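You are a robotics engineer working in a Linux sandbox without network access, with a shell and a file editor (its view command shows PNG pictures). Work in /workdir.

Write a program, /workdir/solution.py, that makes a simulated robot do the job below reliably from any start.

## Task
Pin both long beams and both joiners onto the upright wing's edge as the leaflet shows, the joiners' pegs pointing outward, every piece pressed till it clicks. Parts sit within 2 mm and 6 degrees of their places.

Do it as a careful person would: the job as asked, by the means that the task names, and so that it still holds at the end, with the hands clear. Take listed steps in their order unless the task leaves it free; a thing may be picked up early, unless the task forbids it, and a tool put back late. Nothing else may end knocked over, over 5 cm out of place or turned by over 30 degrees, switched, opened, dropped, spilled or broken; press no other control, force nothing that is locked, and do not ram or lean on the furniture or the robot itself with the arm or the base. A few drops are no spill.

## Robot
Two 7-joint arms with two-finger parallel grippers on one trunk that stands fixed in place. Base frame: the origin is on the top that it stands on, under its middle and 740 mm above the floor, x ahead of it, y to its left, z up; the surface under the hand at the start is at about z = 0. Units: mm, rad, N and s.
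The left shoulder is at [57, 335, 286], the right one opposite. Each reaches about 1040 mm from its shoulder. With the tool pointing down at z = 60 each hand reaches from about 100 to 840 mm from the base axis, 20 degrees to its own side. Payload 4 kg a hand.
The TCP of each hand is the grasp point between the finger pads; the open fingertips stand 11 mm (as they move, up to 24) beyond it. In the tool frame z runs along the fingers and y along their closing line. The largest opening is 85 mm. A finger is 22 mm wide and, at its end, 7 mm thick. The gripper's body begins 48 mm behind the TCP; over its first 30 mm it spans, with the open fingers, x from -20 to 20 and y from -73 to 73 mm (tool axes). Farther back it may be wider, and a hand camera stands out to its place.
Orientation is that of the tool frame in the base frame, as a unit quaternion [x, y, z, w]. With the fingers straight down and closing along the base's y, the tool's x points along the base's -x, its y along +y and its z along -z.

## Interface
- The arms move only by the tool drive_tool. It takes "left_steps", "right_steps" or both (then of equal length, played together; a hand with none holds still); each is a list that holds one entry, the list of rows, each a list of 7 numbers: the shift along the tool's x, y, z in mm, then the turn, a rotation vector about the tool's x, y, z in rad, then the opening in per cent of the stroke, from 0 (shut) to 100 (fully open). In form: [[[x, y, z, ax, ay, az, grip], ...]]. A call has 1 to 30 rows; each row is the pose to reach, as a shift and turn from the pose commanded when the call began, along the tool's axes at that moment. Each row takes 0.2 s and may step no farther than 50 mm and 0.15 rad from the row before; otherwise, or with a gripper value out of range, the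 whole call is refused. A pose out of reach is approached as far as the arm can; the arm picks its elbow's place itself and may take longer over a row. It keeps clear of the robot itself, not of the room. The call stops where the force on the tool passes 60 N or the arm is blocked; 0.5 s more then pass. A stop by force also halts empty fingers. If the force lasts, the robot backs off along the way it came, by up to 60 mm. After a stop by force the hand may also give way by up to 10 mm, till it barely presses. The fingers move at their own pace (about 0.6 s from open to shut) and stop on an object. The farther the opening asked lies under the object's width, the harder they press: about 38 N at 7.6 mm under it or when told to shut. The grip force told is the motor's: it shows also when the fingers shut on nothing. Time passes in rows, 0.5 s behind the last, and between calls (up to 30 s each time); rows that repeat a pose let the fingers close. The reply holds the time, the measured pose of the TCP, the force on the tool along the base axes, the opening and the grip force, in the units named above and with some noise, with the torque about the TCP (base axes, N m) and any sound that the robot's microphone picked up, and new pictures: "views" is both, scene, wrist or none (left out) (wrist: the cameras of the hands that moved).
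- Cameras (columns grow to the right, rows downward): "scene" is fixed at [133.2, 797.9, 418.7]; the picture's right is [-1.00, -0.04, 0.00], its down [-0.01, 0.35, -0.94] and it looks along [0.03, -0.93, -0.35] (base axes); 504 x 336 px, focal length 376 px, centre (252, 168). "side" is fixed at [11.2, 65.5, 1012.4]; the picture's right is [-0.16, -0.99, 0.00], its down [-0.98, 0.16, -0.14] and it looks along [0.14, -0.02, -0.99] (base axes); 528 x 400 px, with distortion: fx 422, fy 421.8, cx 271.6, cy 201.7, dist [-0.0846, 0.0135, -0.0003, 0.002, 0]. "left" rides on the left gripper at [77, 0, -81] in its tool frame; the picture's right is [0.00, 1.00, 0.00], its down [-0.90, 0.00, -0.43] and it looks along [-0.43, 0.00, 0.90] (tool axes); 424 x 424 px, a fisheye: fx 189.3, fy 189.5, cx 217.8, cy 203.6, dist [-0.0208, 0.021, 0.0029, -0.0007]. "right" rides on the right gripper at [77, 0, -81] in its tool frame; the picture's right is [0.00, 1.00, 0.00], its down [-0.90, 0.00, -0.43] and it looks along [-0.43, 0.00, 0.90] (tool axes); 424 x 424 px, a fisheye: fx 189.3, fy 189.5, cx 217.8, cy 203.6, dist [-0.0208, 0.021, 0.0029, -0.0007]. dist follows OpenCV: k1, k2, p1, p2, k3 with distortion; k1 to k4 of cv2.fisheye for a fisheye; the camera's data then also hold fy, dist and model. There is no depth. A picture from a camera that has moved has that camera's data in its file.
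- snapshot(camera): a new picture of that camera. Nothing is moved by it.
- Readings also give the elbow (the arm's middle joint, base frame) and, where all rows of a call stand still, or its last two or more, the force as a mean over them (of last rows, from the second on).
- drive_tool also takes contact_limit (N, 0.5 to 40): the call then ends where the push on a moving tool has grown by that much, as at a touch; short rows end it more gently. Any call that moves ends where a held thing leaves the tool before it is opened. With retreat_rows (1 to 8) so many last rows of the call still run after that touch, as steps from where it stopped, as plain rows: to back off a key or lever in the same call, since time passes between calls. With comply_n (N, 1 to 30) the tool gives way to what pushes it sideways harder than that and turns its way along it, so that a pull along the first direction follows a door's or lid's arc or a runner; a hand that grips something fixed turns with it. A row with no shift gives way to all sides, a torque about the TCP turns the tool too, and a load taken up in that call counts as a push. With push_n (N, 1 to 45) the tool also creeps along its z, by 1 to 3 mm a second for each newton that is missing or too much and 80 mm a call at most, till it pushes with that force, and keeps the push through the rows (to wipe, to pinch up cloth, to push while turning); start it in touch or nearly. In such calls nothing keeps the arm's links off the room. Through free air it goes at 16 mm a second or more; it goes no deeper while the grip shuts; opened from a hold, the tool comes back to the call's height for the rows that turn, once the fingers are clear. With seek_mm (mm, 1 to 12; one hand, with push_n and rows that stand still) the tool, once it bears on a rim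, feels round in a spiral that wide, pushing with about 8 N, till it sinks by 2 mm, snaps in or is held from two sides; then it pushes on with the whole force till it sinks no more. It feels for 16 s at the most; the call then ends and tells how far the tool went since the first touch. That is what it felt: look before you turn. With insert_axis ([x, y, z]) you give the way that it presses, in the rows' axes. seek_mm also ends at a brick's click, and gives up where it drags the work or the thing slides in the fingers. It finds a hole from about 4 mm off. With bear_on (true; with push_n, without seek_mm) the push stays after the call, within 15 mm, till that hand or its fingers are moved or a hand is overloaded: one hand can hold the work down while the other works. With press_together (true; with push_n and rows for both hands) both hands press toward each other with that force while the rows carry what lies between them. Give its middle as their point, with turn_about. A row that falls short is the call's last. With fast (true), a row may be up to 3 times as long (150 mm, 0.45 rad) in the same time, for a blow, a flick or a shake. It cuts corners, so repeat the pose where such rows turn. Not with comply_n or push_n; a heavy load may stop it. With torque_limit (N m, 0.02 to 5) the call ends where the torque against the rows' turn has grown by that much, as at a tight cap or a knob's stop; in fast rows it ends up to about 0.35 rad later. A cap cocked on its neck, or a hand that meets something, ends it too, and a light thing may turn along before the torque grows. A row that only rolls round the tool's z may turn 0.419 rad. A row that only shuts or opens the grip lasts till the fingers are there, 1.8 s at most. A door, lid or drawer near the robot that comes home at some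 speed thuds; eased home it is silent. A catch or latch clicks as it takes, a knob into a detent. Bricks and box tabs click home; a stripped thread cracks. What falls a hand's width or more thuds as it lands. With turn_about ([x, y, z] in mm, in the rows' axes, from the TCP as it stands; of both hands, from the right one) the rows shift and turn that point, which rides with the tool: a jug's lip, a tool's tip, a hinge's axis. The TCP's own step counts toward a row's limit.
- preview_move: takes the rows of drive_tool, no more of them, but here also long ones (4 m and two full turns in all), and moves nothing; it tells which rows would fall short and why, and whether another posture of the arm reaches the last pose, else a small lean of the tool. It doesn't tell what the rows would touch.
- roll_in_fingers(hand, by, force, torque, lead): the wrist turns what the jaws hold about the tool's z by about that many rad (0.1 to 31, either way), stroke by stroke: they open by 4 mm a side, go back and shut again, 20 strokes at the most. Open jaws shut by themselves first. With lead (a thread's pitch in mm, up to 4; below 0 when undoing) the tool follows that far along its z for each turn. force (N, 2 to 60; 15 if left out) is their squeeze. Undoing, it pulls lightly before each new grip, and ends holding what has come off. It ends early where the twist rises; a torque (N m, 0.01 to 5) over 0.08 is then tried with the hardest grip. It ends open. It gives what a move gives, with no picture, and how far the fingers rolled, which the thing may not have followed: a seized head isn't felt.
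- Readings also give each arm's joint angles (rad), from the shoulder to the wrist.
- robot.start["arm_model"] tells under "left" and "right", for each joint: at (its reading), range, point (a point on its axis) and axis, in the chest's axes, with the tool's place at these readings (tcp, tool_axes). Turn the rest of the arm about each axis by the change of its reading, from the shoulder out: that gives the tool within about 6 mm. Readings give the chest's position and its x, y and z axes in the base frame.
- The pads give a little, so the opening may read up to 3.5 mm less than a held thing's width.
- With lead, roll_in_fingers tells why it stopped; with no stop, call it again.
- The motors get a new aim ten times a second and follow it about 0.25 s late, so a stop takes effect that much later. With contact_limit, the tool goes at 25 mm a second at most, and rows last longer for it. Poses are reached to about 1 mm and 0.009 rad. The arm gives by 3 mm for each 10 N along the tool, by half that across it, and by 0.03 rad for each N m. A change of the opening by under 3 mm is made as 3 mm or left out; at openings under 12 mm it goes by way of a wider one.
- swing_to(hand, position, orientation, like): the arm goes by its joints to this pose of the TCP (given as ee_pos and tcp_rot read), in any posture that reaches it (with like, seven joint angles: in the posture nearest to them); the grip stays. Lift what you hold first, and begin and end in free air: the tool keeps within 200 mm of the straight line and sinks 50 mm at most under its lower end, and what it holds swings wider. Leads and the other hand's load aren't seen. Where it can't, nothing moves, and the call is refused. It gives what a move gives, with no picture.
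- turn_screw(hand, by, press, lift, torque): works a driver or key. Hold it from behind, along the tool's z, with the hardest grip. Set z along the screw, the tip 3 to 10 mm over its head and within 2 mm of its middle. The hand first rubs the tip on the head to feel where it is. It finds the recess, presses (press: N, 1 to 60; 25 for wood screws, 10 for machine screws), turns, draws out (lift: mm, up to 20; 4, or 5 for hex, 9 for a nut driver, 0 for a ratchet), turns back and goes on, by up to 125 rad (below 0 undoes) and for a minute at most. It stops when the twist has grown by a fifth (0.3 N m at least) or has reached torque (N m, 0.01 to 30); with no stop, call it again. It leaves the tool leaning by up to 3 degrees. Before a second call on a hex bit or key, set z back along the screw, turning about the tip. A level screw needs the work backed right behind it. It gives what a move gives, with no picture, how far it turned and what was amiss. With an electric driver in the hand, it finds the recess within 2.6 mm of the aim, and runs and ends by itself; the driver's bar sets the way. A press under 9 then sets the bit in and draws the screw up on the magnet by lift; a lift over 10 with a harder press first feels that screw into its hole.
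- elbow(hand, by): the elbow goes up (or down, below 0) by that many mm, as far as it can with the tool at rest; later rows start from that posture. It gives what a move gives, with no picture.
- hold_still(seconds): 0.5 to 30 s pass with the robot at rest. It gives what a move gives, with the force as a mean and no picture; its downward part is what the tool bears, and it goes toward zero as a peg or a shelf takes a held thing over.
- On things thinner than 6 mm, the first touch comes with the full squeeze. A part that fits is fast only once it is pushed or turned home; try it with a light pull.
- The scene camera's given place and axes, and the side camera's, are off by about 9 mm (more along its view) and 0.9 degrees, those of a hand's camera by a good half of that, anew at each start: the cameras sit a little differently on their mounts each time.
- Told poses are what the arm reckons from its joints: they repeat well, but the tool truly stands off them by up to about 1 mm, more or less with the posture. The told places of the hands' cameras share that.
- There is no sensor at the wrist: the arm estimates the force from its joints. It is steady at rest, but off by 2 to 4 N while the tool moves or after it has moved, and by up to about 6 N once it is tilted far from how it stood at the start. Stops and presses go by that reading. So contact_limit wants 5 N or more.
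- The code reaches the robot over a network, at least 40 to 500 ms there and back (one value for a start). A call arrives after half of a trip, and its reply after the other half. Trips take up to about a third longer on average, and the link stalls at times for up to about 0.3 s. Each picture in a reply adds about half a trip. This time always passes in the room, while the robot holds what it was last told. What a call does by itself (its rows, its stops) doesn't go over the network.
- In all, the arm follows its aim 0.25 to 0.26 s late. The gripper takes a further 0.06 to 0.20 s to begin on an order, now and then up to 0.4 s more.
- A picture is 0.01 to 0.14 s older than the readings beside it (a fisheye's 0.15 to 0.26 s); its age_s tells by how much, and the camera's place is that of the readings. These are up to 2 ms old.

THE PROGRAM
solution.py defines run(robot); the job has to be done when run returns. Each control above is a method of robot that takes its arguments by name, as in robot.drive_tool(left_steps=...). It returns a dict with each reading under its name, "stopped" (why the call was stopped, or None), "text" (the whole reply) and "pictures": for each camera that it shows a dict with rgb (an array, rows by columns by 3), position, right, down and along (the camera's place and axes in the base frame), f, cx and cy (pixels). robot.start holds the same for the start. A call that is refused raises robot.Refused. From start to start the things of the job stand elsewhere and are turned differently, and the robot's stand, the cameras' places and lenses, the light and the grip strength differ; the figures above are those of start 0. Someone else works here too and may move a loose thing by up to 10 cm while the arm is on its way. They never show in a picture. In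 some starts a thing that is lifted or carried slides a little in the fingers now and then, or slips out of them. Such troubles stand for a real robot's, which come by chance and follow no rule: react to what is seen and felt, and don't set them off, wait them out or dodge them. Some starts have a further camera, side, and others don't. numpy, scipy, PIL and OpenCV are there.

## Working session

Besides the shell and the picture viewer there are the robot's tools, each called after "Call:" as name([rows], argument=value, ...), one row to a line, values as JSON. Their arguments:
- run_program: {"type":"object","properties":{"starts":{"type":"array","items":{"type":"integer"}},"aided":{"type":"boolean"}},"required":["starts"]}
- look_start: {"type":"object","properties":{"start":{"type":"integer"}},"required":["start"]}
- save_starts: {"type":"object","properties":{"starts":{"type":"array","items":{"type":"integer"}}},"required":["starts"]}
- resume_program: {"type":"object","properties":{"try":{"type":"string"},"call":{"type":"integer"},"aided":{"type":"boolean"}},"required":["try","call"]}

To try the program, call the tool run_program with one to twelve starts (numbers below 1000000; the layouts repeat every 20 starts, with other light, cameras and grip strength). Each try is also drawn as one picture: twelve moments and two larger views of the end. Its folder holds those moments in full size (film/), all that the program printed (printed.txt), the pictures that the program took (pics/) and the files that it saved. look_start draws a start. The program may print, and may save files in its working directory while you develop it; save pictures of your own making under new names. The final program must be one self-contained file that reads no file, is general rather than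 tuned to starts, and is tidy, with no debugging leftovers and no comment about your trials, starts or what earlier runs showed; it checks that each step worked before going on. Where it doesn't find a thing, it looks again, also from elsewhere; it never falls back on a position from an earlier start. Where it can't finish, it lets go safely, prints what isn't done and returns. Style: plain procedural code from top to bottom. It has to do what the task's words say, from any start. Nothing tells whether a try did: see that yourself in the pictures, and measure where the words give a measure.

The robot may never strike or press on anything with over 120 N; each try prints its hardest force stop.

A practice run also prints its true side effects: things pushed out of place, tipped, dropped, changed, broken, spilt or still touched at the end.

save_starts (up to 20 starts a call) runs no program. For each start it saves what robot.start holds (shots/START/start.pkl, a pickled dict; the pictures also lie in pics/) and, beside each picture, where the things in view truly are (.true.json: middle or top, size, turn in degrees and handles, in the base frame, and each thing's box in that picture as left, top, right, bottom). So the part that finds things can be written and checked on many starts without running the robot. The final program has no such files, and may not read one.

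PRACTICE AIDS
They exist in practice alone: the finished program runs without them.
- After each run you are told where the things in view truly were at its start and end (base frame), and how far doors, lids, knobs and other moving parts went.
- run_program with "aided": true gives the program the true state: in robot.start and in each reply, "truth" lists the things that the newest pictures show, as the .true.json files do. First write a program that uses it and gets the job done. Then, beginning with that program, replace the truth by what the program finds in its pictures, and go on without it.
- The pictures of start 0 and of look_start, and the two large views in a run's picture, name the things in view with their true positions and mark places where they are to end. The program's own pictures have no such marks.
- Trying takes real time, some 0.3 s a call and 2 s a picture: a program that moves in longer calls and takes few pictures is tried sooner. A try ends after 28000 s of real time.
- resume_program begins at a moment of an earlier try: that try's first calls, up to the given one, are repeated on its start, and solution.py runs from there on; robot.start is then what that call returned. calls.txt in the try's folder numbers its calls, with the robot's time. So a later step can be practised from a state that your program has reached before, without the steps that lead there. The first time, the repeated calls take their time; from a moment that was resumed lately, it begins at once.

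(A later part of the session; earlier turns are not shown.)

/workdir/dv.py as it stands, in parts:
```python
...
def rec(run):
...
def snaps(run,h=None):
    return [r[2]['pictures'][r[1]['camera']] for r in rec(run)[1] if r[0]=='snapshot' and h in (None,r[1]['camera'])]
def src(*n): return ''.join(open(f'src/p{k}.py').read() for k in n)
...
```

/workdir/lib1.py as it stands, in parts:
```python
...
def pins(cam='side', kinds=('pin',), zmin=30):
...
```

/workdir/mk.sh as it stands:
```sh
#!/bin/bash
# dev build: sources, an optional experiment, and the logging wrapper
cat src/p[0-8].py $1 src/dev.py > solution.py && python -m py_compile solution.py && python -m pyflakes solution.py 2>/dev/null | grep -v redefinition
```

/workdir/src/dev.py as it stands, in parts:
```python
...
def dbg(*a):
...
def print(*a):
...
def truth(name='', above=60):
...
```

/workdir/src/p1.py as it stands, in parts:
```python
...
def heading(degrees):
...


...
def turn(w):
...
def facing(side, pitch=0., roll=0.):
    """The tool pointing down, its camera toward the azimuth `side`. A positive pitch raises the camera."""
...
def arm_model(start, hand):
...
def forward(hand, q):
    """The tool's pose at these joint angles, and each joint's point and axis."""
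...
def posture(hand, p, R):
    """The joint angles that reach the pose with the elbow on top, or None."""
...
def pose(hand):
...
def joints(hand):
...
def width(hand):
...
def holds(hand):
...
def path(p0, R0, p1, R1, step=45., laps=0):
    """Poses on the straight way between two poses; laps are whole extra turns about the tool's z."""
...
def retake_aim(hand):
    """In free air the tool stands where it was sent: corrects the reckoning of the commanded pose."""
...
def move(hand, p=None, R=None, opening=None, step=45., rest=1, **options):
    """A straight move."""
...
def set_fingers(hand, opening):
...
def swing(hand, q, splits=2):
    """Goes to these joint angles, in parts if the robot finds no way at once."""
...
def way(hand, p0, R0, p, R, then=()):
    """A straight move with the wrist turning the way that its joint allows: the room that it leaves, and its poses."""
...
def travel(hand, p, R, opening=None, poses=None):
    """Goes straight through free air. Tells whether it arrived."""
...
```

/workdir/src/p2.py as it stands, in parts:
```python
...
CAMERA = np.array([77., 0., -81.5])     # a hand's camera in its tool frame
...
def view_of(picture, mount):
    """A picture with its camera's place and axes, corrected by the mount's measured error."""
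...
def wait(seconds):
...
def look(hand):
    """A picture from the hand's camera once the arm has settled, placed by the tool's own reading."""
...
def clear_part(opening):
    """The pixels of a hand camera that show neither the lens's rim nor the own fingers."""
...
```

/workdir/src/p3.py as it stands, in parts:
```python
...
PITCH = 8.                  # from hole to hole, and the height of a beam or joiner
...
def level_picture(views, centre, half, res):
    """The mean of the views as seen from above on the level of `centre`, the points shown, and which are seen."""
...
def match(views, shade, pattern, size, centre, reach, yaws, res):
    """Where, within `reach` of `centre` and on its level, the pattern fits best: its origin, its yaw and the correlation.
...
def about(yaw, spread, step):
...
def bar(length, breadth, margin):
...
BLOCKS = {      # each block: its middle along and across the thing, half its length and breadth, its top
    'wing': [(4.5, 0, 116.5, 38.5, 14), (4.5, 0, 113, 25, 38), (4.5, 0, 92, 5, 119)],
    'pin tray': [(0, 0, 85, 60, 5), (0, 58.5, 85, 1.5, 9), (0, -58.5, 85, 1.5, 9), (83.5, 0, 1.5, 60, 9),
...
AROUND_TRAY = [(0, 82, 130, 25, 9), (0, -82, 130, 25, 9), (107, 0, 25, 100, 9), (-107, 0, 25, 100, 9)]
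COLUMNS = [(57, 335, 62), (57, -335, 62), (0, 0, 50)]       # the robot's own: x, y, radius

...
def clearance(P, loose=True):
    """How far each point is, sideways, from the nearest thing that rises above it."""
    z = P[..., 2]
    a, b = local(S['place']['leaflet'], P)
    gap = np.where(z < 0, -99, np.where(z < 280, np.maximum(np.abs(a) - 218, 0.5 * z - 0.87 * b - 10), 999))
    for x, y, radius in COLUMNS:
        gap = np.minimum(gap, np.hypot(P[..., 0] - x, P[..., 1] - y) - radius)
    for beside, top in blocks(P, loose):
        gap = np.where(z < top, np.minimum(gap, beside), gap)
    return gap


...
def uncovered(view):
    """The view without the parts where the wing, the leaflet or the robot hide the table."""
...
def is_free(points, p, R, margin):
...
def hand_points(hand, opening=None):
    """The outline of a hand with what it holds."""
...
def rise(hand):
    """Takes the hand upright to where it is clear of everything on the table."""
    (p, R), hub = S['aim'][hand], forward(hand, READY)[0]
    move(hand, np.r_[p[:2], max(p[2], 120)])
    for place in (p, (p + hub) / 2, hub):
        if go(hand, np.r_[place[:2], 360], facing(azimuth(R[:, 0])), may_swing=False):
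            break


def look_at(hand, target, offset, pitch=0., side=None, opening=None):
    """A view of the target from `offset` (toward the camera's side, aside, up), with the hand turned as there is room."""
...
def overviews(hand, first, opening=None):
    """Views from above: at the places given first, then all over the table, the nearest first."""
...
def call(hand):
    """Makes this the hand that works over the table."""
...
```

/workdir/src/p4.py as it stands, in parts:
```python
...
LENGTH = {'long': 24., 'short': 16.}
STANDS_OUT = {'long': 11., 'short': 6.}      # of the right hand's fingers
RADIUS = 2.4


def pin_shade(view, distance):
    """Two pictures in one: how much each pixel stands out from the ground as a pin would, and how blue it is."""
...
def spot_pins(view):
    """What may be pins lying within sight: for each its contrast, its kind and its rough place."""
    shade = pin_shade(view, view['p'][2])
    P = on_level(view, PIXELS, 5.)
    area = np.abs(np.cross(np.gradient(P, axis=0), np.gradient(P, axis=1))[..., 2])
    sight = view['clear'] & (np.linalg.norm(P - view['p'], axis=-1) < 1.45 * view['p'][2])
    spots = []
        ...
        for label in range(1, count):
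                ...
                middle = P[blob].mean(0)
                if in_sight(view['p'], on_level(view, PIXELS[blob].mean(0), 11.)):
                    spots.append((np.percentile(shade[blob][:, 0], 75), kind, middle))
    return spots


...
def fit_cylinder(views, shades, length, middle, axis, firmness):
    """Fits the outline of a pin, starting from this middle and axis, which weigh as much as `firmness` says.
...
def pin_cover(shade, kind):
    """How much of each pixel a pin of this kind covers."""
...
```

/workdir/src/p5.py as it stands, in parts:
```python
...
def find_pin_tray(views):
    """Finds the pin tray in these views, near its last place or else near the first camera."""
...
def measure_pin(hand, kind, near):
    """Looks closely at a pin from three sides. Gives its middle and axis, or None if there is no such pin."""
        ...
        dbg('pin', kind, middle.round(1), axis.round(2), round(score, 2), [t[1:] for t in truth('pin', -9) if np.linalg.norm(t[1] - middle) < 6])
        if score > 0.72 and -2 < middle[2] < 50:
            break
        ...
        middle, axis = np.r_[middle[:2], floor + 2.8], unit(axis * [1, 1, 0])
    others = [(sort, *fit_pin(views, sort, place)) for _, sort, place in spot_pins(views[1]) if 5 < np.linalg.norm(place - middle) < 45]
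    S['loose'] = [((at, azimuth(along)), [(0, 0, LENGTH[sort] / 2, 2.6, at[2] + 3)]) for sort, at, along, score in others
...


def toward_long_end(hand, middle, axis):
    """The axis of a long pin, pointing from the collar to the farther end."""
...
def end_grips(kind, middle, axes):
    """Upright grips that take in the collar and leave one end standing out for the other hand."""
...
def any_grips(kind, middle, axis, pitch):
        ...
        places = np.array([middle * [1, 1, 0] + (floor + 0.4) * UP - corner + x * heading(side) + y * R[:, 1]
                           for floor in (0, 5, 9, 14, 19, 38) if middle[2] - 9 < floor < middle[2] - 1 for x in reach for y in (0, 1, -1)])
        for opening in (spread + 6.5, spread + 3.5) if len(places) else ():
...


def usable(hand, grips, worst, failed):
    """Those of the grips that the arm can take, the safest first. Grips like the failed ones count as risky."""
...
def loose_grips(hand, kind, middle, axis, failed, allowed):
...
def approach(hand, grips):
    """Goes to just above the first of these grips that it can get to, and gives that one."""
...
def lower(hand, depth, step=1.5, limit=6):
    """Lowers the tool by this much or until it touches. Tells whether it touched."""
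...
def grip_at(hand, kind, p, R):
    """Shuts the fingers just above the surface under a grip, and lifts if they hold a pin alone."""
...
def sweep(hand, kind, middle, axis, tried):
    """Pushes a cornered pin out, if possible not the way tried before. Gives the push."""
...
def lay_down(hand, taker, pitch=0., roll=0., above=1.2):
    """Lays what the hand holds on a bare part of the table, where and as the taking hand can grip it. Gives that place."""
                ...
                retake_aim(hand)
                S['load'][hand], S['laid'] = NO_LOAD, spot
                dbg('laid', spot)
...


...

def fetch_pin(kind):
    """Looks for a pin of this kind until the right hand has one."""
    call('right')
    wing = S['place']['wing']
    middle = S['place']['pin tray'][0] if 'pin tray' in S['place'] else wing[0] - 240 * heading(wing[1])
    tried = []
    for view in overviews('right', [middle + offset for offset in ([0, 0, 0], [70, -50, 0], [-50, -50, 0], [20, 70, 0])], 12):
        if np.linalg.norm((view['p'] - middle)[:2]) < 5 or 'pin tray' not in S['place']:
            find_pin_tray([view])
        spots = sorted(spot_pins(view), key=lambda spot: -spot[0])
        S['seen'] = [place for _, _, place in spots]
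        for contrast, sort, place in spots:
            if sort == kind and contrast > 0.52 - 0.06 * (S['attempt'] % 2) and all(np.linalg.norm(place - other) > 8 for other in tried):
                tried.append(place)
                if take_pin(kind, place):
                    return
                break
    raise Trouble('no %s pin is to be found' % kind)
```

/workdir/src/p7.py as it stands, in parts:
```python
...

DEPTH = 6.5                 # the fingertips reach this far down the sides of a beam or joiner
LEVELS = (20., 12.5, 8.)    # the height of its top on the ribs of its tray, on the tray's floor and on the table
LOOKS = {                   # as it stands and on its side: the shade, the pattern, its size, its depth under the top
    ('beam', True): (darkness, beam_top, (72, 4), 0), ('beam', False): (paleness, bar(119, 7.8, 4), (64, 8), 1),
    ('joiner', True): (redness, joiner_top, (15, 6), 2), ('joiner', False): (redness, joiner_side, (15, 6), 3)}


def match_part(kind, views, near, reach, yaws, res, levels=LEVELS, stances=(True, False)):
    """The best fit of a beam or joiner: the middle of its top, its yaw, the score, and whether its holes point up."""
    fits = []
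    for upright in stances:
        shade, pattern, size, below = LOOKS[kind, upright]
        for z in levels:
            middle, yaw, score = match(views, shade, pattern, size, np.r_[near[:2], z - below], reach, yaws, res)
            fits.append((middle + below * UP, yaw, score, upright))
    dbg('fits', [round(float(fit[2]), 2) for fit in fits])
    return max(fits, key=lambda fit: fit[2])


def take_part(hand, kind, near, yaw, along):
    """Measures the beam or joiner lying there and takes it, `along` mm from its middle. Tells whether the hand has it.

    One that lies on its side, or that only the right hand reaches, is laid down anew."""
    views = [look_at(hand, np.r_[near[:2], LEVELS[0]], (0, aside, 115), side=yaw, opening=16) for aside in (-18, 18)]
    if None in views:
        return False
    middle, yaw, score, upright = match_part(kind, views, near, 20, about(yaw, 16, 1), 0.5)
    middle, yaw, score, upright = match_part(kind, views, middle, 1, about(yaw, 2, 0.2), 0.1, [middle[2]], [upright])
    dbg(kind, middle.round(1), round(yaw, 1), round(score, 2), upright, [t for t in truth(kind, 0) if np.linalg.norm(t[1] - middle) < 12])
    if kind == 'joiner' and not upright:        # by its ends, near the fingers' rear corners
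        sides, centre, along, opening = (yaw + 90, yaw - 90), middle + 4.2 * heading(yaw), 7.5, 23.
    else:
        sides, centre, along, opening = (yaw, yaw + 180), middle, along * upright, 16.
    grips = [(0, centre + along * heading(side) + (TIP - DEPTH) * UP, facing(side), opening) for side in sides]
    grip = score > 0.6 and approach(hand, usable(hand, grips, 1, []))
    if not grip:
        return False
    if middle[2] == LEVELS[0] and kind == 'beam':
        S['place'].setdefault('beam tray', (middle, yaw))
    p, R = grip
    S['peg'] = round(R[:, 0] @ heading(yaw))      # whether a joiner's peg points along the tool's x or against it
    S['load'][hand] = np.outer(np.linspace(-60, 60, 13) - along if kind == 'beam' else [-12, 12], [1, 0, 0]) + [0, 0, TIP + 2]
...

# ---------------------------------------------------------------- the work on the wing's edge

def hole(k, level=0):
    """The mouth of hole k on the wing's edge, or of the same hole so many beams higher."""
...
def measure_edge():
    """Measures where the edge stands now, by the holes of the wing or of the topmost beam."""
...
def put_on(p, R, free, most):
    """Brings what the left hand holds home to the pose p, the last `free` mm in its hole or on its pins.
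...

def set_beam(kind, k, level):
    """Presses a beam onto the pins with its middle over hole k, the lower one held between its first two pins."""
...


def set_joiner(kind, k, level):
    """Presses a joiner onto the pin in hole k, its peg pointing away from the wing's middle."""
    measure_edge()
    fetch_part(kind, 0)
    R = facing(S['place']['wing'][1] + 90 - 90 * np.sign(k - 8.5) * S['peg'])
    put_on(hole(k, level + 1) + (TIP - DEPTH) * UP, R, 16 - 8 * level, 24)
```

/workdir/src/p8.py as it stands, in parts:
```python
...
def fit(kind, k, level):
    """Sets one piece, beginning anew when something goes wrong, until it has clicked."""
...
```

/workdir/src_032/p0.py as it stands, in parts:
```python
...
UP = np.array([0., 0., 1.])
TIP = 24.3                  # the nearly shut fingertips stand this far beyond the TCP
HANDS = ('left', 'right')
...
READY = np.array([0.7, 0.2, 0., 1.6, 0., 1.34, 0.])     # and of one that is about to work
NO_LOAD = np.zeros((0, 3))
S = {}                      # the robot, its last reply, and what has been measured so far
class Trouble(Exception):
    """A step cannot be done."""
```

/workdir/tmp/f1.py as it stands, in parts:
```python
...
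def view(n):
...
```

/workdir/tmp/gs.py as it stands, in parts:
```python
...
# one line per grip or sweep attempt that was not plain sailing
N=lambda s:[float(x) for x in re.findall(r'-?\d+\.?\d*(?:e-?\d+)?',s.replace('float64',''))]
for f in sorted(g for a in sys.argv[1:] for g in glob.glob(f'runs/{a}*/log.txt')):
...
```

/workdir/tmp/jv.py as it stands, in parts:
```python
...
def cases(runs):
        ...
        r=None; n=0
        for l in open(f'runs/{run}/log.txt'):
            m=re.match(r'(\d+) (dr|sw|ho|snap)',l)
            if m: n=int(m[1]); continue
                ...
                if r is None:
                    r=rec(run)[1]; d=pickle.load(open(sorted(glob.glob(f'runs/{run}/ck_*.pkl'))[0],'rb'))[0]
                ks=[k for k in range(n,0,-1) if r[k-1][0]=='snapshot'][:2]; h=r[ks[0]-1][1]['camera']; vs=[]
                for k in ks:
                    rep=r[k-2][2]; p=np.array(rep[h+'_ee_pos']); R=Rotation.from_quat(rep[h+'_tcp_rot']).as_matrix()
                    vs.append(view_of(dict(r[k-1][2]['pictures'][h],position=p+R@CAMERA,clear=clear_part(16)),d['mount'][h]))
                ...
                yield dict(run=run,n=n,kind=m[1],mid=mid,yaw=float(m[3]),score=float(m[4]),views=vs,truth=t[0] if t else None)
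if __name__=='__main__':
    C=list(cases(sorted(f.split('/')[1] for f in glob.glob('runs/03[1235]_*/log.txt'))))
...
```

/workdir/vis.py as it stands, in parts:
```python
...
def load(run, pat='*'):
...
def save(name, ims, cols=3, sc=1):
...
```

```bash
cd /workdir && cat > tmp/t.py <<'E'
import sys,re; sys.path.insert(0,'.')
from dv import *
exec(src(0,1,2,3,4,5,6,7)); dbg=lambda *a:None
C=pickle.load(open('tmp/parts.pkl','rb'))
for kind in ('beam','joiner'):
    print(kind,'true',sorted(c['score'] for c in C if c['kind']==kind and c['truth']))
    print(kind,'false',sorted(c['score'] for c in C if c['kind']==kind and not c['truth'])[-12:])
T=[];F=[]
for f in glob.glob('runs/03[1235]_*/log.txt'):
    for l in open(f):
        m=re.match(r'pin (long|short) \[.*?\] \[.*?\] (\S+) (.*)',l)
        if m: (F if m[3].strip()=='[]' else T).append((float(m[2]),m[1][0]))
print(sorted(T)[:14],len(T)); print(sorted(F)[-14:])
# hole test
out=[]
for c in C:
    if c['kind']=='joiner' and c['truth'] and c['run']>'033':
        t=c['truth']
        mid,yaw,sc=match(c['views'],redness,joiner_top,(15,6),np.r_[c['mid'][:2],t['centre'][2]+2],12,about(-90,180,6),0.4)
        rgb=level_picture(c['views'],mid,(1,1),0.5)[0].mean((0,1)); peg=level_picture(c['views'],mid+7*heading(yaw),(1,1),0.5)[0].mean((0,1))
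        out.append((t['tilt'],round(float(sc),2),round(float(rgb[0]/peg[0]),2),round((yaw-t['yaw']+180)%360-180)))
print(sorted(out))
E
python tmp/t.py; grep -h "^rough" runs/035_start{7,10}/log.txt | cut -c1-80
```

```text
beam true [0.75, 0.76, 0.76, 0.76, 0.77, 0.77, 0.78, 0.78, 0.78, 0.79, 0.79, 0.79, 0.79, 0.79, 0.79, 0.79, 0.8, 0.8, 0.8, 0.81, 0.81, 0.81, 0.82, 0.82, 0.82, 0.82, 0.82, 0.82, 0.82, 0.83, 0.83, 0.83, 0.83, 0.84, 0.84, 0.84, 0.86]
beam false []
joiner true [0.65, 0.74, 0.87, 0.89, 0.89, 0.89, 0.89, 0.89, 0.89, 0.89, 0.89, 0.9, 0.9, 0.9, 0.9, 0.9, 0.9, 0.9, 0.9, 0.9, 0.9, 0.91, 0.91, 0.91, 0.91, 0.91, 0.91, 0.91, 0.91, 0.91, 0.91, 0.91, 0.91, 0.91, 0.91, 0.91, 0.91, 0.91, 0.91, 0.91, 0.91, 0.92, 0.92, 0.92, 0.92, 0.92, 0.92, 0.92, 0.92, 0.92, 0.92, 0.92, 0.92, 0.92, 0.92, 0.92, 0.92, 0.92, 0.92, 0.93, 0.93, 0.93, 0.93, 0.93, 0.93, 0.93, 0.93, 0.93, 0.93, 0.93, 0.93, 0.93, 0.93, 0.93, 0.93, 0.94, 0.94, 0.94, 0.94, 0.94, 0.94, 0.94, 0.94, 0.94, 0.95, 0.95, 0.95, 0.95, 0.95, 0.95, 0.95, 0.96, 0.96]
joiner false [0.69, 0.69, 0.69, 0.69, 0.69, 0.69, 0.69, 0.69, 0.7, 0.7, 0.7, 0.7]
[(0.79, 's'), (0.79, 's'), (0.8, 's'), (0.81, 'l'), (0.83, 's'), (0.83, 's'), (0.84, 's'), (0.84, 's'), (0.85, 's'), (0.85, 's'), (0.85, 's'), (0.86, 's'), (0.86, 's'), (0.86, 's')] 439
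[(0.83, 's'), (0.84, 's'), (0.85, 's'), (0.85, 's'), (0.86, 's'), (0.86, 's'), (0.86, 's'), (0.86, 's'), (0.87, 's'), (0.87, 's'), (0.87, 's'), (0.9, 'l'), (0.9, 's'), (0.92, 's')]
[(0, 0.89, 0.26, 0), (0, 0.89, 0.28, 0), (0, 0.9, 0.22, 0), (0, 0.9, 0.22, 0), (0, 0.9, 0.23, 0), (0, 0.9, 0.24, 0), (0, 0.9, 0.24, 0), (0, 0.9, 0.24, 0), (0, 0.9, 0.24, 0), (0, 0.9, 0.24, 0), (0, 0.9, 0.24, 0), (0, 0.9, 0.24, 0), (0, 0.9, 0.25, 0), (0, 0.9, 0.25, 0), (0, 0.9, 0.25, 0), (0, 0.9, 0.26, 0), (0, 0.9, 0.26, 0), (0, 0.9, 0.26, 0), (0, 0.9, 0.26, 0), (0, 0.9, 0.26, 0), (0, 0.9, 0.26, 0), (0, 0.9, 0.26, 0), (0, 0.9, 0.27, 0), (0, 0.9, 0.27, 0), (0, 0.9, 0.27, 0), (0, 0.9, 0.27, 0), (0, 0.9, 0.27, 0), (0, 0.9, 0.27, 0), (0, 0.9, 0.28, 0), (0, 0.9, 0.28, 0), (0, 0.9, 0.28, 0), (0, 0.91, 0.16, 0), (0, 0.91, 0.22, -3), (0, 0.91, 0.25, 0), (0, 0.91, 0.26, 0), (0, 0.92, 0.12, 0), (0, 0.92, 0.12, 0), (0, 0.92, 0.14, 0), (0, 0.92, 0.16, 0), (0, 0.92, 0.19, -3), (0, 0.92, 0.19, 0), (0, 0.93, 0.14, -3), (0, 0.93, 0.14, 0), (0, 0.93, 0.15, 0), (0, 0.93, 0.16, 0), (0, 0.93, 0.19, 0), (0, 0.95, 0.09, 0), (0, 0.95, 0.1, 0), (11, 0.88, 0.35, 4), (11, 0.89, 0.37, 4), (90, 0.68, 0.94, -5), (90, 0.69, 1.1, -2), (90, 0.71, 0.99, 3), (90, 0.71, 1.04, -2), (90, 0.71, 1.19, 1), (90, 0.72, 1.2, -2), (90, 0.74, 1.07, 0), (90, 0.75, 0.95, 3), (169, 0.77, 0.39, 3), (169, 0.87, 0.35, -4), (169, 0.87, 0.41, 4), (169, 0.87, 0.43, -2), (169, 0.87, 0.5, 0), (169, 0.88, 0.36, -3), (169, 0.88, 0.37, -5), (169, 0.88, 0.38, 1), (169, 0.88, 0.39, -5), (169, 0.88, 0.39, -4), (169, 0.88, 0.39, -1), (169, 0.88, 0.41, -5), (169, 0.88, 0.41, -4), (169, 0.88, 0.42, -3), (169, 0.88, 0.42, -1), (169, 0.88, 0.46, 2), (169, 0.89, 0.36, 5), (169, 0.89, 0.39, -2)]
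rough [ 266.5 -209.9   20. ] -90.0 0.69
rough [ 189.1 -243.3    8. ] -90.0 0.85
rough [ 226.3 -209.8   20. ] -90.0 0.64
rough [ 189.  -169.7    8. ] -90.0 0.83
rough [ 225.7 -210.1   20. ] -90.0 0.75
rough [ 188.3 -243.6   12.5] -90.0 0.87
rough [ 265.4 -208.7   20. ] -90.0 0.69
rough [ 187.7 -168.9    8. ] -90.0 0.87
```

```bash
cd /workdir && cat > tmp/t.py <<'E'
import sys,re; sys.path.insert(0,'.')
from dv import *
exec(src(0,1,2,3,4,5,6,7)); dbg=lambda *a:None
st,r=rec('035_start2')
S['arm']={h:arm_model(st,h) for h in HANDS}
for n in (953,1205):
    q=np.array(r[n-1][2]['left_joint angles']); p,R,pts,ax=forward('left',q); print(p,R[:,2],pts[[3,5]])
# where does the table meet the wall in the side pictures?
ims=[]
for i in (0,2,4,9):
    s=pickle.load(open(f'shots/{i}/start.pkl','rb')); pic=s['pictures']['scene']; im=pic['rgb'].copy()
    R=np.column_stack([pic['right'],pic['down'],pic['along']])
    for x,col in ((600,(255,0,0)),(700,(0,255,0)),(800,(0,0,255)),(-100,(255,0,255)),(-200,(255,255,0))):
        for y in range(-800,500,25):
            d=(np.array([x,y,0])-pic['position'])@R; cv2.circle(im,(int(d[0]/d[2]*pic['f']+pic['cx']),int(d[1]/d[2]*pic['f']+pic['cy'])),1,col,-1)
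    ims.append(im)
save('tmp/a.png',ims,2)
E
python tmp/t.py
```

```text
[463.03 324.91  63.92] [-0.65 -0.39 -0.65] [[402.44 540.   411.24]
 [664.56 446.38 264.97]]
[464.36 328.97  64.19] [-0.62 -0.57 -0.54] [[412.42 510.14 428.64]
 [656.72 505.16 230.77]]
```

View /workdir/tmp/a.png

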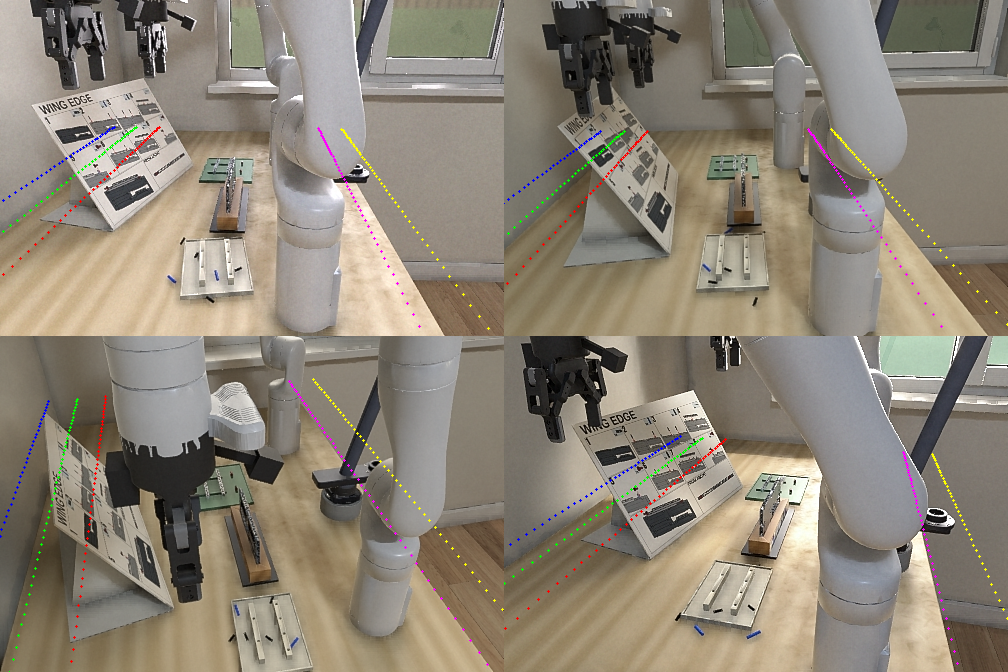

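```bash
cd /workdir && cat tmp/ed.py && cat > tmp/e.py <<'E'
from tmp.ed import *
import re
def rep(f,a,b):
    s=open(f).read(); assert s.count(a)==1,(f,a,s.count(a)); open(f,'w').write(s.replace(a,b))
def func(f,name,new):
    s=open(f).read(); m=re.search(r'^def %s\(.*?(?=^\S|\Z)'%name,s[:],re.S|re.M)
    i=s.index('def %s('%name); m=re.search(r'\n\n\n(?=\S)|\n*\Z',s[i:]); open(f,'w').write(s[:i]+new.strip('\n')+s[i+m.start():])
E
cat > tmp/e1.py <<'E'
from tmp.e import *
rep('src/p3.py',"[(4.5, 0, 116.5, 38.5, 14), (4.5, 0, 113, 25, 38), (4.5, 0, 92, 5, 119)]","[(4, 0, 116, 38, 8), (4, 0, 111.5, 23, 38), (4, 0, 92, 5, 119)]")
rep('src/p3.py',"COLUMNS = [","WALL = 670.                 # the hands stay on this side of it, in x\nCOLUMNS = [")
rep('src/p3.py',"0.5 * z - 0.87 * b - 10), 999))\n","0.5 * z - 0.87 * b - 10), 999))\n    gap = np.minimum(gap, WALL - P[..., 0])\n")
func('src/p3.py','go','''
def go(hand, p, R, opening=None, detours=2):
    """Up, across and down to a pose, as high as the things in between make it needful. Tells whether it arrived."""
    (p0, R0), points = S['aim'][hand], hand_points(hand, opening)
    for height in (0, 65, 110, 190, 260, 350):
        a, b = (np.r_[at[:2], max(at[2], height)] for at in (p0, p))
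        least, poses = way(hand, a, R0, b, R, [(p, R)])
        if all(is_free(points, at, axes, 5) for at, axes in [(a, R0)] + poses):
            break
    else:                   # turns the hand where there is more room, and comes in from there
        vias = sorted(p + 60 * UP + [90 * heading(a) for a in range(0, 360, 30)], key=lambda via: -clearance(via + points @ R.T).min())
        return bool(detours) and is_free(points, p, R, 5) and go(hand, vias[0], R, opening, detours - 1) and go(hand, p, R, opening, 0)
    q = posture(hand, p, R) if detours and least < 0.02 else None
    if q is not None:       # the straight way would end at a joint's stop or with the elbow down
        dbg('reseat', round(least, 2), joints(hand).round(1), q.round(1), holds(hand))
        rise(hand)
        return swing(hand, np.r_[READY[:6], q[6]]) and go(hand, p, R, opening, 0)
    if a[2] > p0[2] and not move(hand, a):
        return False
    return travel(hand, b, R, opening, poses) and (b[2] == p[2] or travel(hand, p, R))
''')
rep('src/p3.py',"may_swing=False","detours=0")
rep('src/p4.py',"PIXELS[blob].mean(0), 11.)","PIXELS[blob].mean(0), 42.)")
func('src/p4.py','fit_pin','''
def fit_pin(views, kind, near, stances=STANCES):
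    """The pin of this kind that lies or stands near that place: its middle, its axis and how well it fits."""
    covers = [pin_cover(pin_shade(view, np.linalg.norm(view['p'] - near)), kind) for view in views]
    marked = [dict(view, rgb=np.dstack([cover] * 3)) for view, cover in zip(views, covers)]
    best = near, UP, 0.
    for z, stands in stances:
        pattern = bar(4.8 if stands else LENGTH[kind], 4.8, 3)
        middle, yaw, _ = match(marked, lambda m: m[..., 0], pattern, (15, 6), np.r_[near[:2], z], 6 + 0.6 * z, np.arange(0, 180, 10), 0.5)
        axis = UP if stands else heading(yaw)
        for _ in range(2):
            middle, axis, score = fit_cylinder(views, covers, LENGTH[kind], middle, axis, 0.02)
        if score > best[2] + 0.03:
            best = middle, axis, score
        if score > 0.9:
            break
    return best
''')
rep('src/p4.py',"RADIUS = 2.4\n","RADIUS = 2.4\nSTANCES = ((5., False), (12., False), (12., True), (22., False), (22., True), (41., False))    # its height; on end or not\n")
rep('src/p5.py',"fit_pin(views, sort, place))","fit_pin(views, sort, place, STANCES[:1]))")
rep('src/p5.py',"if score > 0.72 and","if score > (0.84 if S['attempt'] < 2 else 0.75) and")
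rep('src/p5.py',"for floor in (0, 5, 9, 14, 19, 38) if middle[2] - 9 < floor < middle[2] - 1 for x","for floor in (0, 5, 8.5, 19, 38) if 1 < middle[2] - floor < 9 + 8 * abs(axis[2]) for x")
E
python tmp/e1.py; sed -n '/^def take_pin/,$p' src/p5.py | head -3
```

```text
def sub(f,a,b):
    s=open(f).read(); assert s.count(a)==1,(f,a,s.count(a)); open(f,'w').write(s.replace(a,b))
def cut(f,a,b,new):
    s=open(f).read(); i=s.index(a); j=s.index(b,i) if b else len(s); open(f,'w').write(s[:i]+new+s[j:])
def take_pin(kind, near):
    """Takes the pin lying there by the end that is to go in, first moving it to where that can be done."""
    failed, pushes, boldness = [], [], 0
```

```bash
cd /workdir && grep -h -B1 "^fits \[[^,]*\]$" runs/035_start{7,10}/log.txt | grep , | head -8; cat > tmp/e1.py <<'E'
from tmp.e import *
cut('src/p7.py','DEPTH = 6.5','# ---------------------------------------------------------------- the work on','''LEVELS = (20., 12.5, 8.)    # the height of its top on the ribs of its tray, on the tray's floor and on the table
LOOKS = {                   # as it stands and on its side: the shade, the pattern, its size, its depth, the least score
    ('beam', True): (darkness, beam_top, (72, 4), 0, 0.62), ('beam', False): (paleness, bar(119, 7.8, 4), (64, 8), 1, 0.7),
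    ('joiner', True): (redness, joiner_top, (15, 6), 2, 0.76), ('joiner', False): (redness, joiner_side, (15, 6), 3, 0.82)}


def part_axes(yaw, tilt=0.):
    return turn(np.radians(yaw) * UP) @ turn([0, np.radians(tilt), 0])


def match_part(kind, upright, views, near, reach, yaws, res, levels=LEVELS):
    """The best fit of a beam or joiner: the middle of its top, its yaw, and by how much it beats the least score."""
    shade, pattern, size, below, least = LOOKS[kind, upright]
    fits = [match(views, shade, pattern, size, np.r_[near[:2], z - below], reach, yaws, res) for z in levels]
    middle, yaw, score = max(fits, key=lambda fit: fit[2])
    dbg('fits', upright, [round(float(fit[2]), 2) for fit in fits])
    return middle + below * UP, yaw, score - least


def measure_part(hand, kind, near, yaw):
    """The beam or joiner lying there: the middle of its top, its yaw and whether its holes point up. Or None."""
    views = [look_at(hand, np.r_[near[:2], LEVELS[0]], (0, aside, 115), side=yaw, opening=16) for aside in (-22, 22)]
    for upright in (True, False) if None not in views else ():
        middle, turned, _ = match_part(kind, upright, views, near, 20, about(yaw, 16, 1) if kind == 'beam' else about(yaw, 180, 4), 0.5)
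        middle, turned, margin = match_part(kind, upright, views, middle, 1, about(turned, 4, 0.2), 0.1, [middle[2]])
        mouth, peg = (level_picture(views, middle + along * heading(turned) - 2 * UP, (1, 1), 0.5)[0][..., 0].mean() for along in (0, 7))
        dbg(kind, middle.round(1), round(turned, 1), round(margin, 2), upright, round(mouth / peg, 2), [t for t in truth(kind, 0) if np.linalg.norm(t[1] - middle) < 12])
        if margin > 0 and (kind == 'beam' or (mouth < 0.72 * peg) == upright):
            return middle, turned, upright
    return None


def part_grips(kind, middle, yaw, upright, along):
    """Grips on a beam or joiner, each with the part's own axes. The hand leans where it does not reach otherwise."""
    for lean in (0, 6, -6, 12, -12, 25, -25):
        for flip in (0, 180):
            if kind == 'beam':
                A = part_axes(yaw + flip)
                R, point, opening = A @ facing(0, lean), middle + along * upright * A[:, 0], 16.
            elif upright:       # off its cradle it leans on its peg
                A = part_axes(yaw, 11 * (middle[2] < LEVELS[0]))
                R, point, opening = A @ facing(flip, lean), middle, 16.
            else:               # by its ends, near the fingers' rear corners
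                A = part_axes(yaw)
                R, point, opening = A @ facing(90 + flip, lean), middle + 4.2 * A[:, 0], 23.
            held = [-7.5 if opening > 16 else -5 * np.sign(lean), 0, TIP]
            yield point - min(6.5, 7.2 - abs(lean) / 10) * UP - R @ held, R, opening, A, lean


def take_part(hand, kind, middle, yaw, upright, along):
    """Takes a beam or joiner `along` mm from its middle, and keeps how the hand holds it. Tells whether the hand has it.

    One that lies on its side, or that the left hand does not reach well, is laid down anew."""
    for p, R, opening, A, lean in part_grips(kind, middle, yaw, upright, along):
        if approach(hand, usable(hand, [(0, p, R, opening)], 1, [])):
            break
    else:
        return False
    if middle[2] == LEVELS[0] and kind == 'beam':
        S['place'].setdefault('beam tray', (middle, yaw))
    wait(0.5)
    if lower(hand, 16, 3):
        move(hand, np.r_[p[:2], pose(hand)[0][2] + 1])
    S['hold'] = A.T @ (S['aim'][hand][0] - middle), A.T @ R
    S['load'][hand] = (middle + np.outer(np.linspace(-1, 1, 13) * (60 if kind == 'beam' else 12), A[:, 0]) - 8 * UP - p) @ R
    if pose(hand)[0][2] < p[2] + 4:
        wait(0.5)
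        set_fingers(hand, 0)
        if abs(width(hand) - (opening - 8)) > 1.6:
            set_fingers(hand, opening)
    move(hand, p + 30 * UP, R, step=8)
    retake_aim(hand)
    dbg('width', width(hand))
    if holds(hand) and not (upright and hand == 'left' and abs(lean) < 20):
        if upright:
            lay_down(hand, 'left', pitch=lean)
        elif kind == 'joiner':
            lay_down(hand, 'left', pitch=58)
        else:
            lay_down(hand, 'left', roll=40, above=8 + 5 * (S['attempt'] % 4))
        raise Trouble('the %s does not come to lie where and as it can be taken' % kind)
    return holds(hand)


def fetch_part(kind, along):
    """Looks for a beam or joiner until the left hand has one."""
    wing = S['place']['wing']
    middle = wing[0] + 260 * heading(wing[1])
    first = [middle + offset for offset in ([20, 0, 0], [20, 50, 0], [70, 0, 0])]
    yaws = about(-90, 90, 1.5) if kind == 'beam' else about(-90, 180, 10)
    for hand in ('left', 'right') if S['attempt'] else ('left',):
        call(hand)
        for view in overviews(hand, first, 16):
            for upright in (True, False):
                place, yaw, margin = match_part(kind, upright, [uncovered(view)], view['p'], 130, yaws, 1.)
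                dbg('rough', place.round(1), yaw, round(margin, 2))
                if margin > -0.1:
                    part = measure_part(hand, kind, place, yaw)
                    if part and take_part(hand, kind, *part, along):
                        return
                    break
    raise Trouble('no %s is to be found' % kind)


''')
func('src/p7.py','set_beam','''
def set_part(middle, yaw, level, most):
    """Presses the beam or joiner in the left hand home: the middle of its top to this place, turned to this yaw."""
    (offset, Q), A = S['hold'], part_axes(yaw)
    put_on(middle + A @ offset, A @ Q, 16 - 8 * level, most)


def set_beam(kind, k, level):
    """Presses a beam onto the pins with its middle over hole k, the lower one held between its first two pins."""
    measure_edge()
    fetch_part(kind, 0 if level else -3 * PITCH)
    set_part(hole(k, level + 1), S['place']['wing'][1], level, 30)
''')
func('src/p7.py','set_joiner','''
def set_joiner(kind, k, level):
    """Presses a joiner onto the pin in hole k, its peg pointing away from the wing's middle."""
    measure_edge()
    fetch_part(kind, 0)
    set_part(hole(k, level + 1), S['place']['wing'][1] + 180 * (k < 8.5), level, 24)
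''')
rep('src/p5.py',"S['load'][hand], S['laid'] = NO_LOAD, spot","S['load'][hand] = NO_LOAD")
func('src/p5.py','take_pin','''
def take_pin(hand, kind, near):
    """Takes the pin lying there by the end that is to go in, first moving it to where the right hand can do that."""
    failed, pushes, boldness = [], [], 0
    for attempt in range(12):
        pin = measure_pin(hand, kind, near)
        if pin is None:
            break
        near, axis = pin
        axes = [axis, -axis] if hand == 'right' else []
        if kind == 'long' and any(usable(hand, end_grips(kind, near, axes), 0.3, failed)):
            axes = [toward_long_end(hand, near, axis)]
        final = approach(hand, usable(hand, end_grips(kind, near, axes), 0.3, failed))
        grip = final or approach(hand, loose_grips(hand, kind, near, axis, failed, 1.5 + boldness))
        if grip is None:
            push = sweep(hand, kind, near, axis, pushes)
            if push is None and boldness > 20:
                break
            if push is None:
                boldness = 30
            else:
                near, pushes, boldness = near + 0.7 * push, pushes + [push], boldness + 0.6
        S['loose'] = []
        if grip is None or not grip_at(hand, kind, *grip):
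            failed = failed + [grip[1]] if grip else []
            if 'pin tray' in S['place']:
                find_pin_tray([look_at(hand, S['place']['pin tray'][0], (0, 0, 150), opening=12) or look(hand)])
        elif final and (kind == 'short' or width(hand) > 5.4):
            return True
        else:
            along = grip[1].T @ axis
            pitch = np.degrees(np.arctan(along[2] / along[0]) if abs(axis[2]) > 0.2 and abs(along[1]) < 0.5 else np.arcsin(grip[1][2, 0]))
            near, failed = lay_down(hand, 'right', np.clip(pitch, -40, 40)), []
            if hand == 'left':
                raise Trouble('a pin keeps lying out of reach of the right hand')
    return False
''')
func('src/p5.py','fetch_pin','''
def fetch_pin(kind):
    """Looks for a pin of this kind until the right hand has one. The left hand helps where the right one finds none."""
    wing = S['place']['wing']
    middle = S['place']['pin tray'][0] if 'pin tray' in S['place'] else wing[0] - 240 * heading(wing[1])
    for hand in ('right', 'left') if S['attempt'] else ('right',):
        call(hand)
        tried = []
        for view in overviews(hand, [middle + offset for offset in ([0, 0, 0], [70, -50, 0], [-50, -50, 0], [20, 70, 0])], 12):
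            if np.linalg.norm((view['p'] - middle)[:2]) < 5 or 'pin tray' not in S['place']:
                find_pin_tray([view])
            spots = sorted(spot_pins(view), key=lambda spot: -spot[0])
            S['seen'] = [place for _, _, place in spots]
            for contrast, sort, place in spots:
                if sort == kind and contrast > 0.52 - 0.06 * (S['attempt'] % 2) and all(np.linalg.norm(place - other) > 8 for other in tried):
                    tried.append(place)
                    if take_pin(hand, kind, place):
                        return
                    break
    raise Trouble('no %s pin is to be found' % kind)
''')
E
python tmp/e1.py; ./mk.sh; cat > tmp/t.py <<'E'
import sys,re; sys.path.insert(0,'.')
from dv import *
exec(src(0,1,2,3,4,5,6,7)); dbg=lambda *a:None
run='035_start18'; r=rec(run)[1]
d,n=pickle.load(open(f'runs/{run}/ck_408.pkl','rb')); S.update(d)
for ns in ((426,431,434),(452,458,461)):
    vs=[view_of(dict(r[k-1][2]['pictures']['right'],clear=clear_part(12)),S['mount']['right']) for k in ns]
    t=time.time(); print(fit_pin(vs,'long',np.array([226,-5,5.])),time.time()-t)
E
python tmp/t.py
```

```text
fits [0.8, 0.23, 0.17, 0.55, 0.54, 0.5]
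fits [0.92, 0.85, 0.74, 0.89, 0.84, 0.74]
fits [0.75, 0.32, 0.18, 0.47, 0.47, 0.43]
fits [0.92, 0.86, 0.76, 0.9, 0.87, 0.78]
fits [0.8, 0.21, 0.21, 0.43, 0.4, 0.39]
fits [0.93, 0.83, 0.72, 0.9, 0.82, 0.7]
fits [0.77, 0.29, 0.18, 0.45, 0.44, 0.42]
fits [0.93, 0.86, 0.76, 0.91, 0.87, 0.76]
(array([225.85,  -4.51,  30.57]), array([ 0.19, -0.39, -0.9 ]), np.float64(0.8553189651876916)) 1.8674488067626953
(array([225.05,  -4.15,  13.57]), array([0.09, 0.13, 0.99]), np.float64(0.8669507237436215)) 1.895711898803711
```

```bash
cd /workdir && cat > tmp/e1.py <<'E'
from tmp.e import *
func('src/p4.py','pin_cover','''
def pin_cover(shade, kind):
    """How much of each pixel a pin of this kind covers."""
    near_blue = cv2.dilate(shade[..., 1], cv2.getStructuringElement(cv2.MORPH_CROSS, (3, 3)))
    colour = np.minimum(shade[..., 1] + 0.2, 2 * near_blue - 0.4) if kind == 'long' else 0.7 - shade[..., 1]
    return np.clip((shade[..., 0] - 0.1) / 0.65, 0, 1) * np.clip(colour / 0.4, 0, 1)
''')
E
cp src/p4.py tmp/p4_old.py; python tmp/e1.py; python tmp/t.py; cat > tmp/pv.py <<'E'
import sys,re; sys.path.insert(0,'.')
from dv import *
exec(src(0,1,2,3,4,5,6,7)); dbg=lambda *a:None
def cases(runs):
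    for run in runs:
        r=None; n=0; tray=None
        for l in open(f'runs/{run}/log.txt'):
            m=re.match(r'(\d+) (dr|sw|ho|snap)',l)
            if m: n=int(m[1]); continue
            if l.startswith('tray ('): v=[float(x) for x in re.findall(r'-?\d+\.?\d*',l.replace('float64',''))]; tray=(np.array(v[:3]),v[3])
            m=re.match(r'pin (long|short) \[(.*?)\] \[.*?\] (\S+)',l)
            if m:
                if r is None:
                    r=rec(run)[1]; d=pickle.load(open(sorted(glob.glob(f'runs/{run}/ck_*.pkl'))[0],'rb'))[0]
                ks=[k for k in range(n,0,-1) if r[k-1][0]=='snapshot'][:3]; h=r[ks[0]-1][1]['camera']; vs=[]
                for k in ks:
                    rep=r[k-2][2]; p=np.array(rep[h+'_ee_pos']); R=Rotation.from_quat(rep[h+'_tcp_rot']).as_matrix()
                    vs.append(view_of(dict(r[k-1][2]['pictures'][h],position=p+R@CAMERA,clear=clear_part(12)),d['mount'][h]))
                mid=np.array(m[2].split(),float)
                t=[t for k in ks for t in r[k-1][2].get('truth',[]) if t['name']==m[1]+' pin' and np.linalg.norm((t['centre']-mid)[:2])<9]
                yield dict(run=run,n=n,kind=m[1],mid=mid,score=float(m[3]),views=vs[::-1],truth=t[0] if t else None,place=dict(d['place'],**{'pin tray':tray}))
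if __name__=='__main__':
    C=list(cases(sorted(f.split('/')[1] for f in glob.glob('runs/03[35]_*/log.txt'))))
    pickle.dump(C,open('tmp/pins.pkl','wb')); print(len(C),sum(c['truth'] is not None for c in C))
E
python tmp/pv.py; cat > tmp/t2.py <<'E'
import sys,re; sys.path.insert(0,'.')
from dv import *
exec(src(0,1,2,3,4,5,6,7)); dbg=lambda *a:None
C=[c for c in pickle.load(open('tmp/pins.pkl','rb')) if c['truth'] and c['kind']=='long'][::2]
for name in ('new','old'):
    if name=='old': exec(open('tmp/p4_old.py').read())
    E=[]
    for c in C:
        S['place']=c['place']; S['loose']=[]
        m,a,s=fit_pin(c['views'],'long',np.r_[c['mid'][:2],5]); E.append([*(m-c['truth']['centre']),s])
    E=np.array(E); print(name,len(E),np.median(np.abs(E),0),np.percentile(np.abs(E),90,axis=0),np.sort(E[:,3])[:6])
E
python tmp/t2.py
```

```text
(array([225.83,  -5.45,  20.22]), array([0.  , 0.04, 1.  ]), np.float64(0.9413727002104308)) 0.32512331008911133
(array([224.9 ,  -5.03,  18.23]), array([-0.02,  0.09, -1.  ]), np.float64(0.8733142579411306)) 2.0160748958587646
256 230
new 63 [0.31 0.52 0.61 0.98] [0.83 1.12 2.02 0.98] [0.87 0.87 0.88 0.88 0.88 0.9 ]
old 63 [0.31 0.51 0.61 0.98] [0.83 1.05 1.81 0.98] [0.79 0.84 0.85 0.85 0.86 0.86]
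```

```bash
cd /workdir && ./mk.sh
```

```text
(no output)
```

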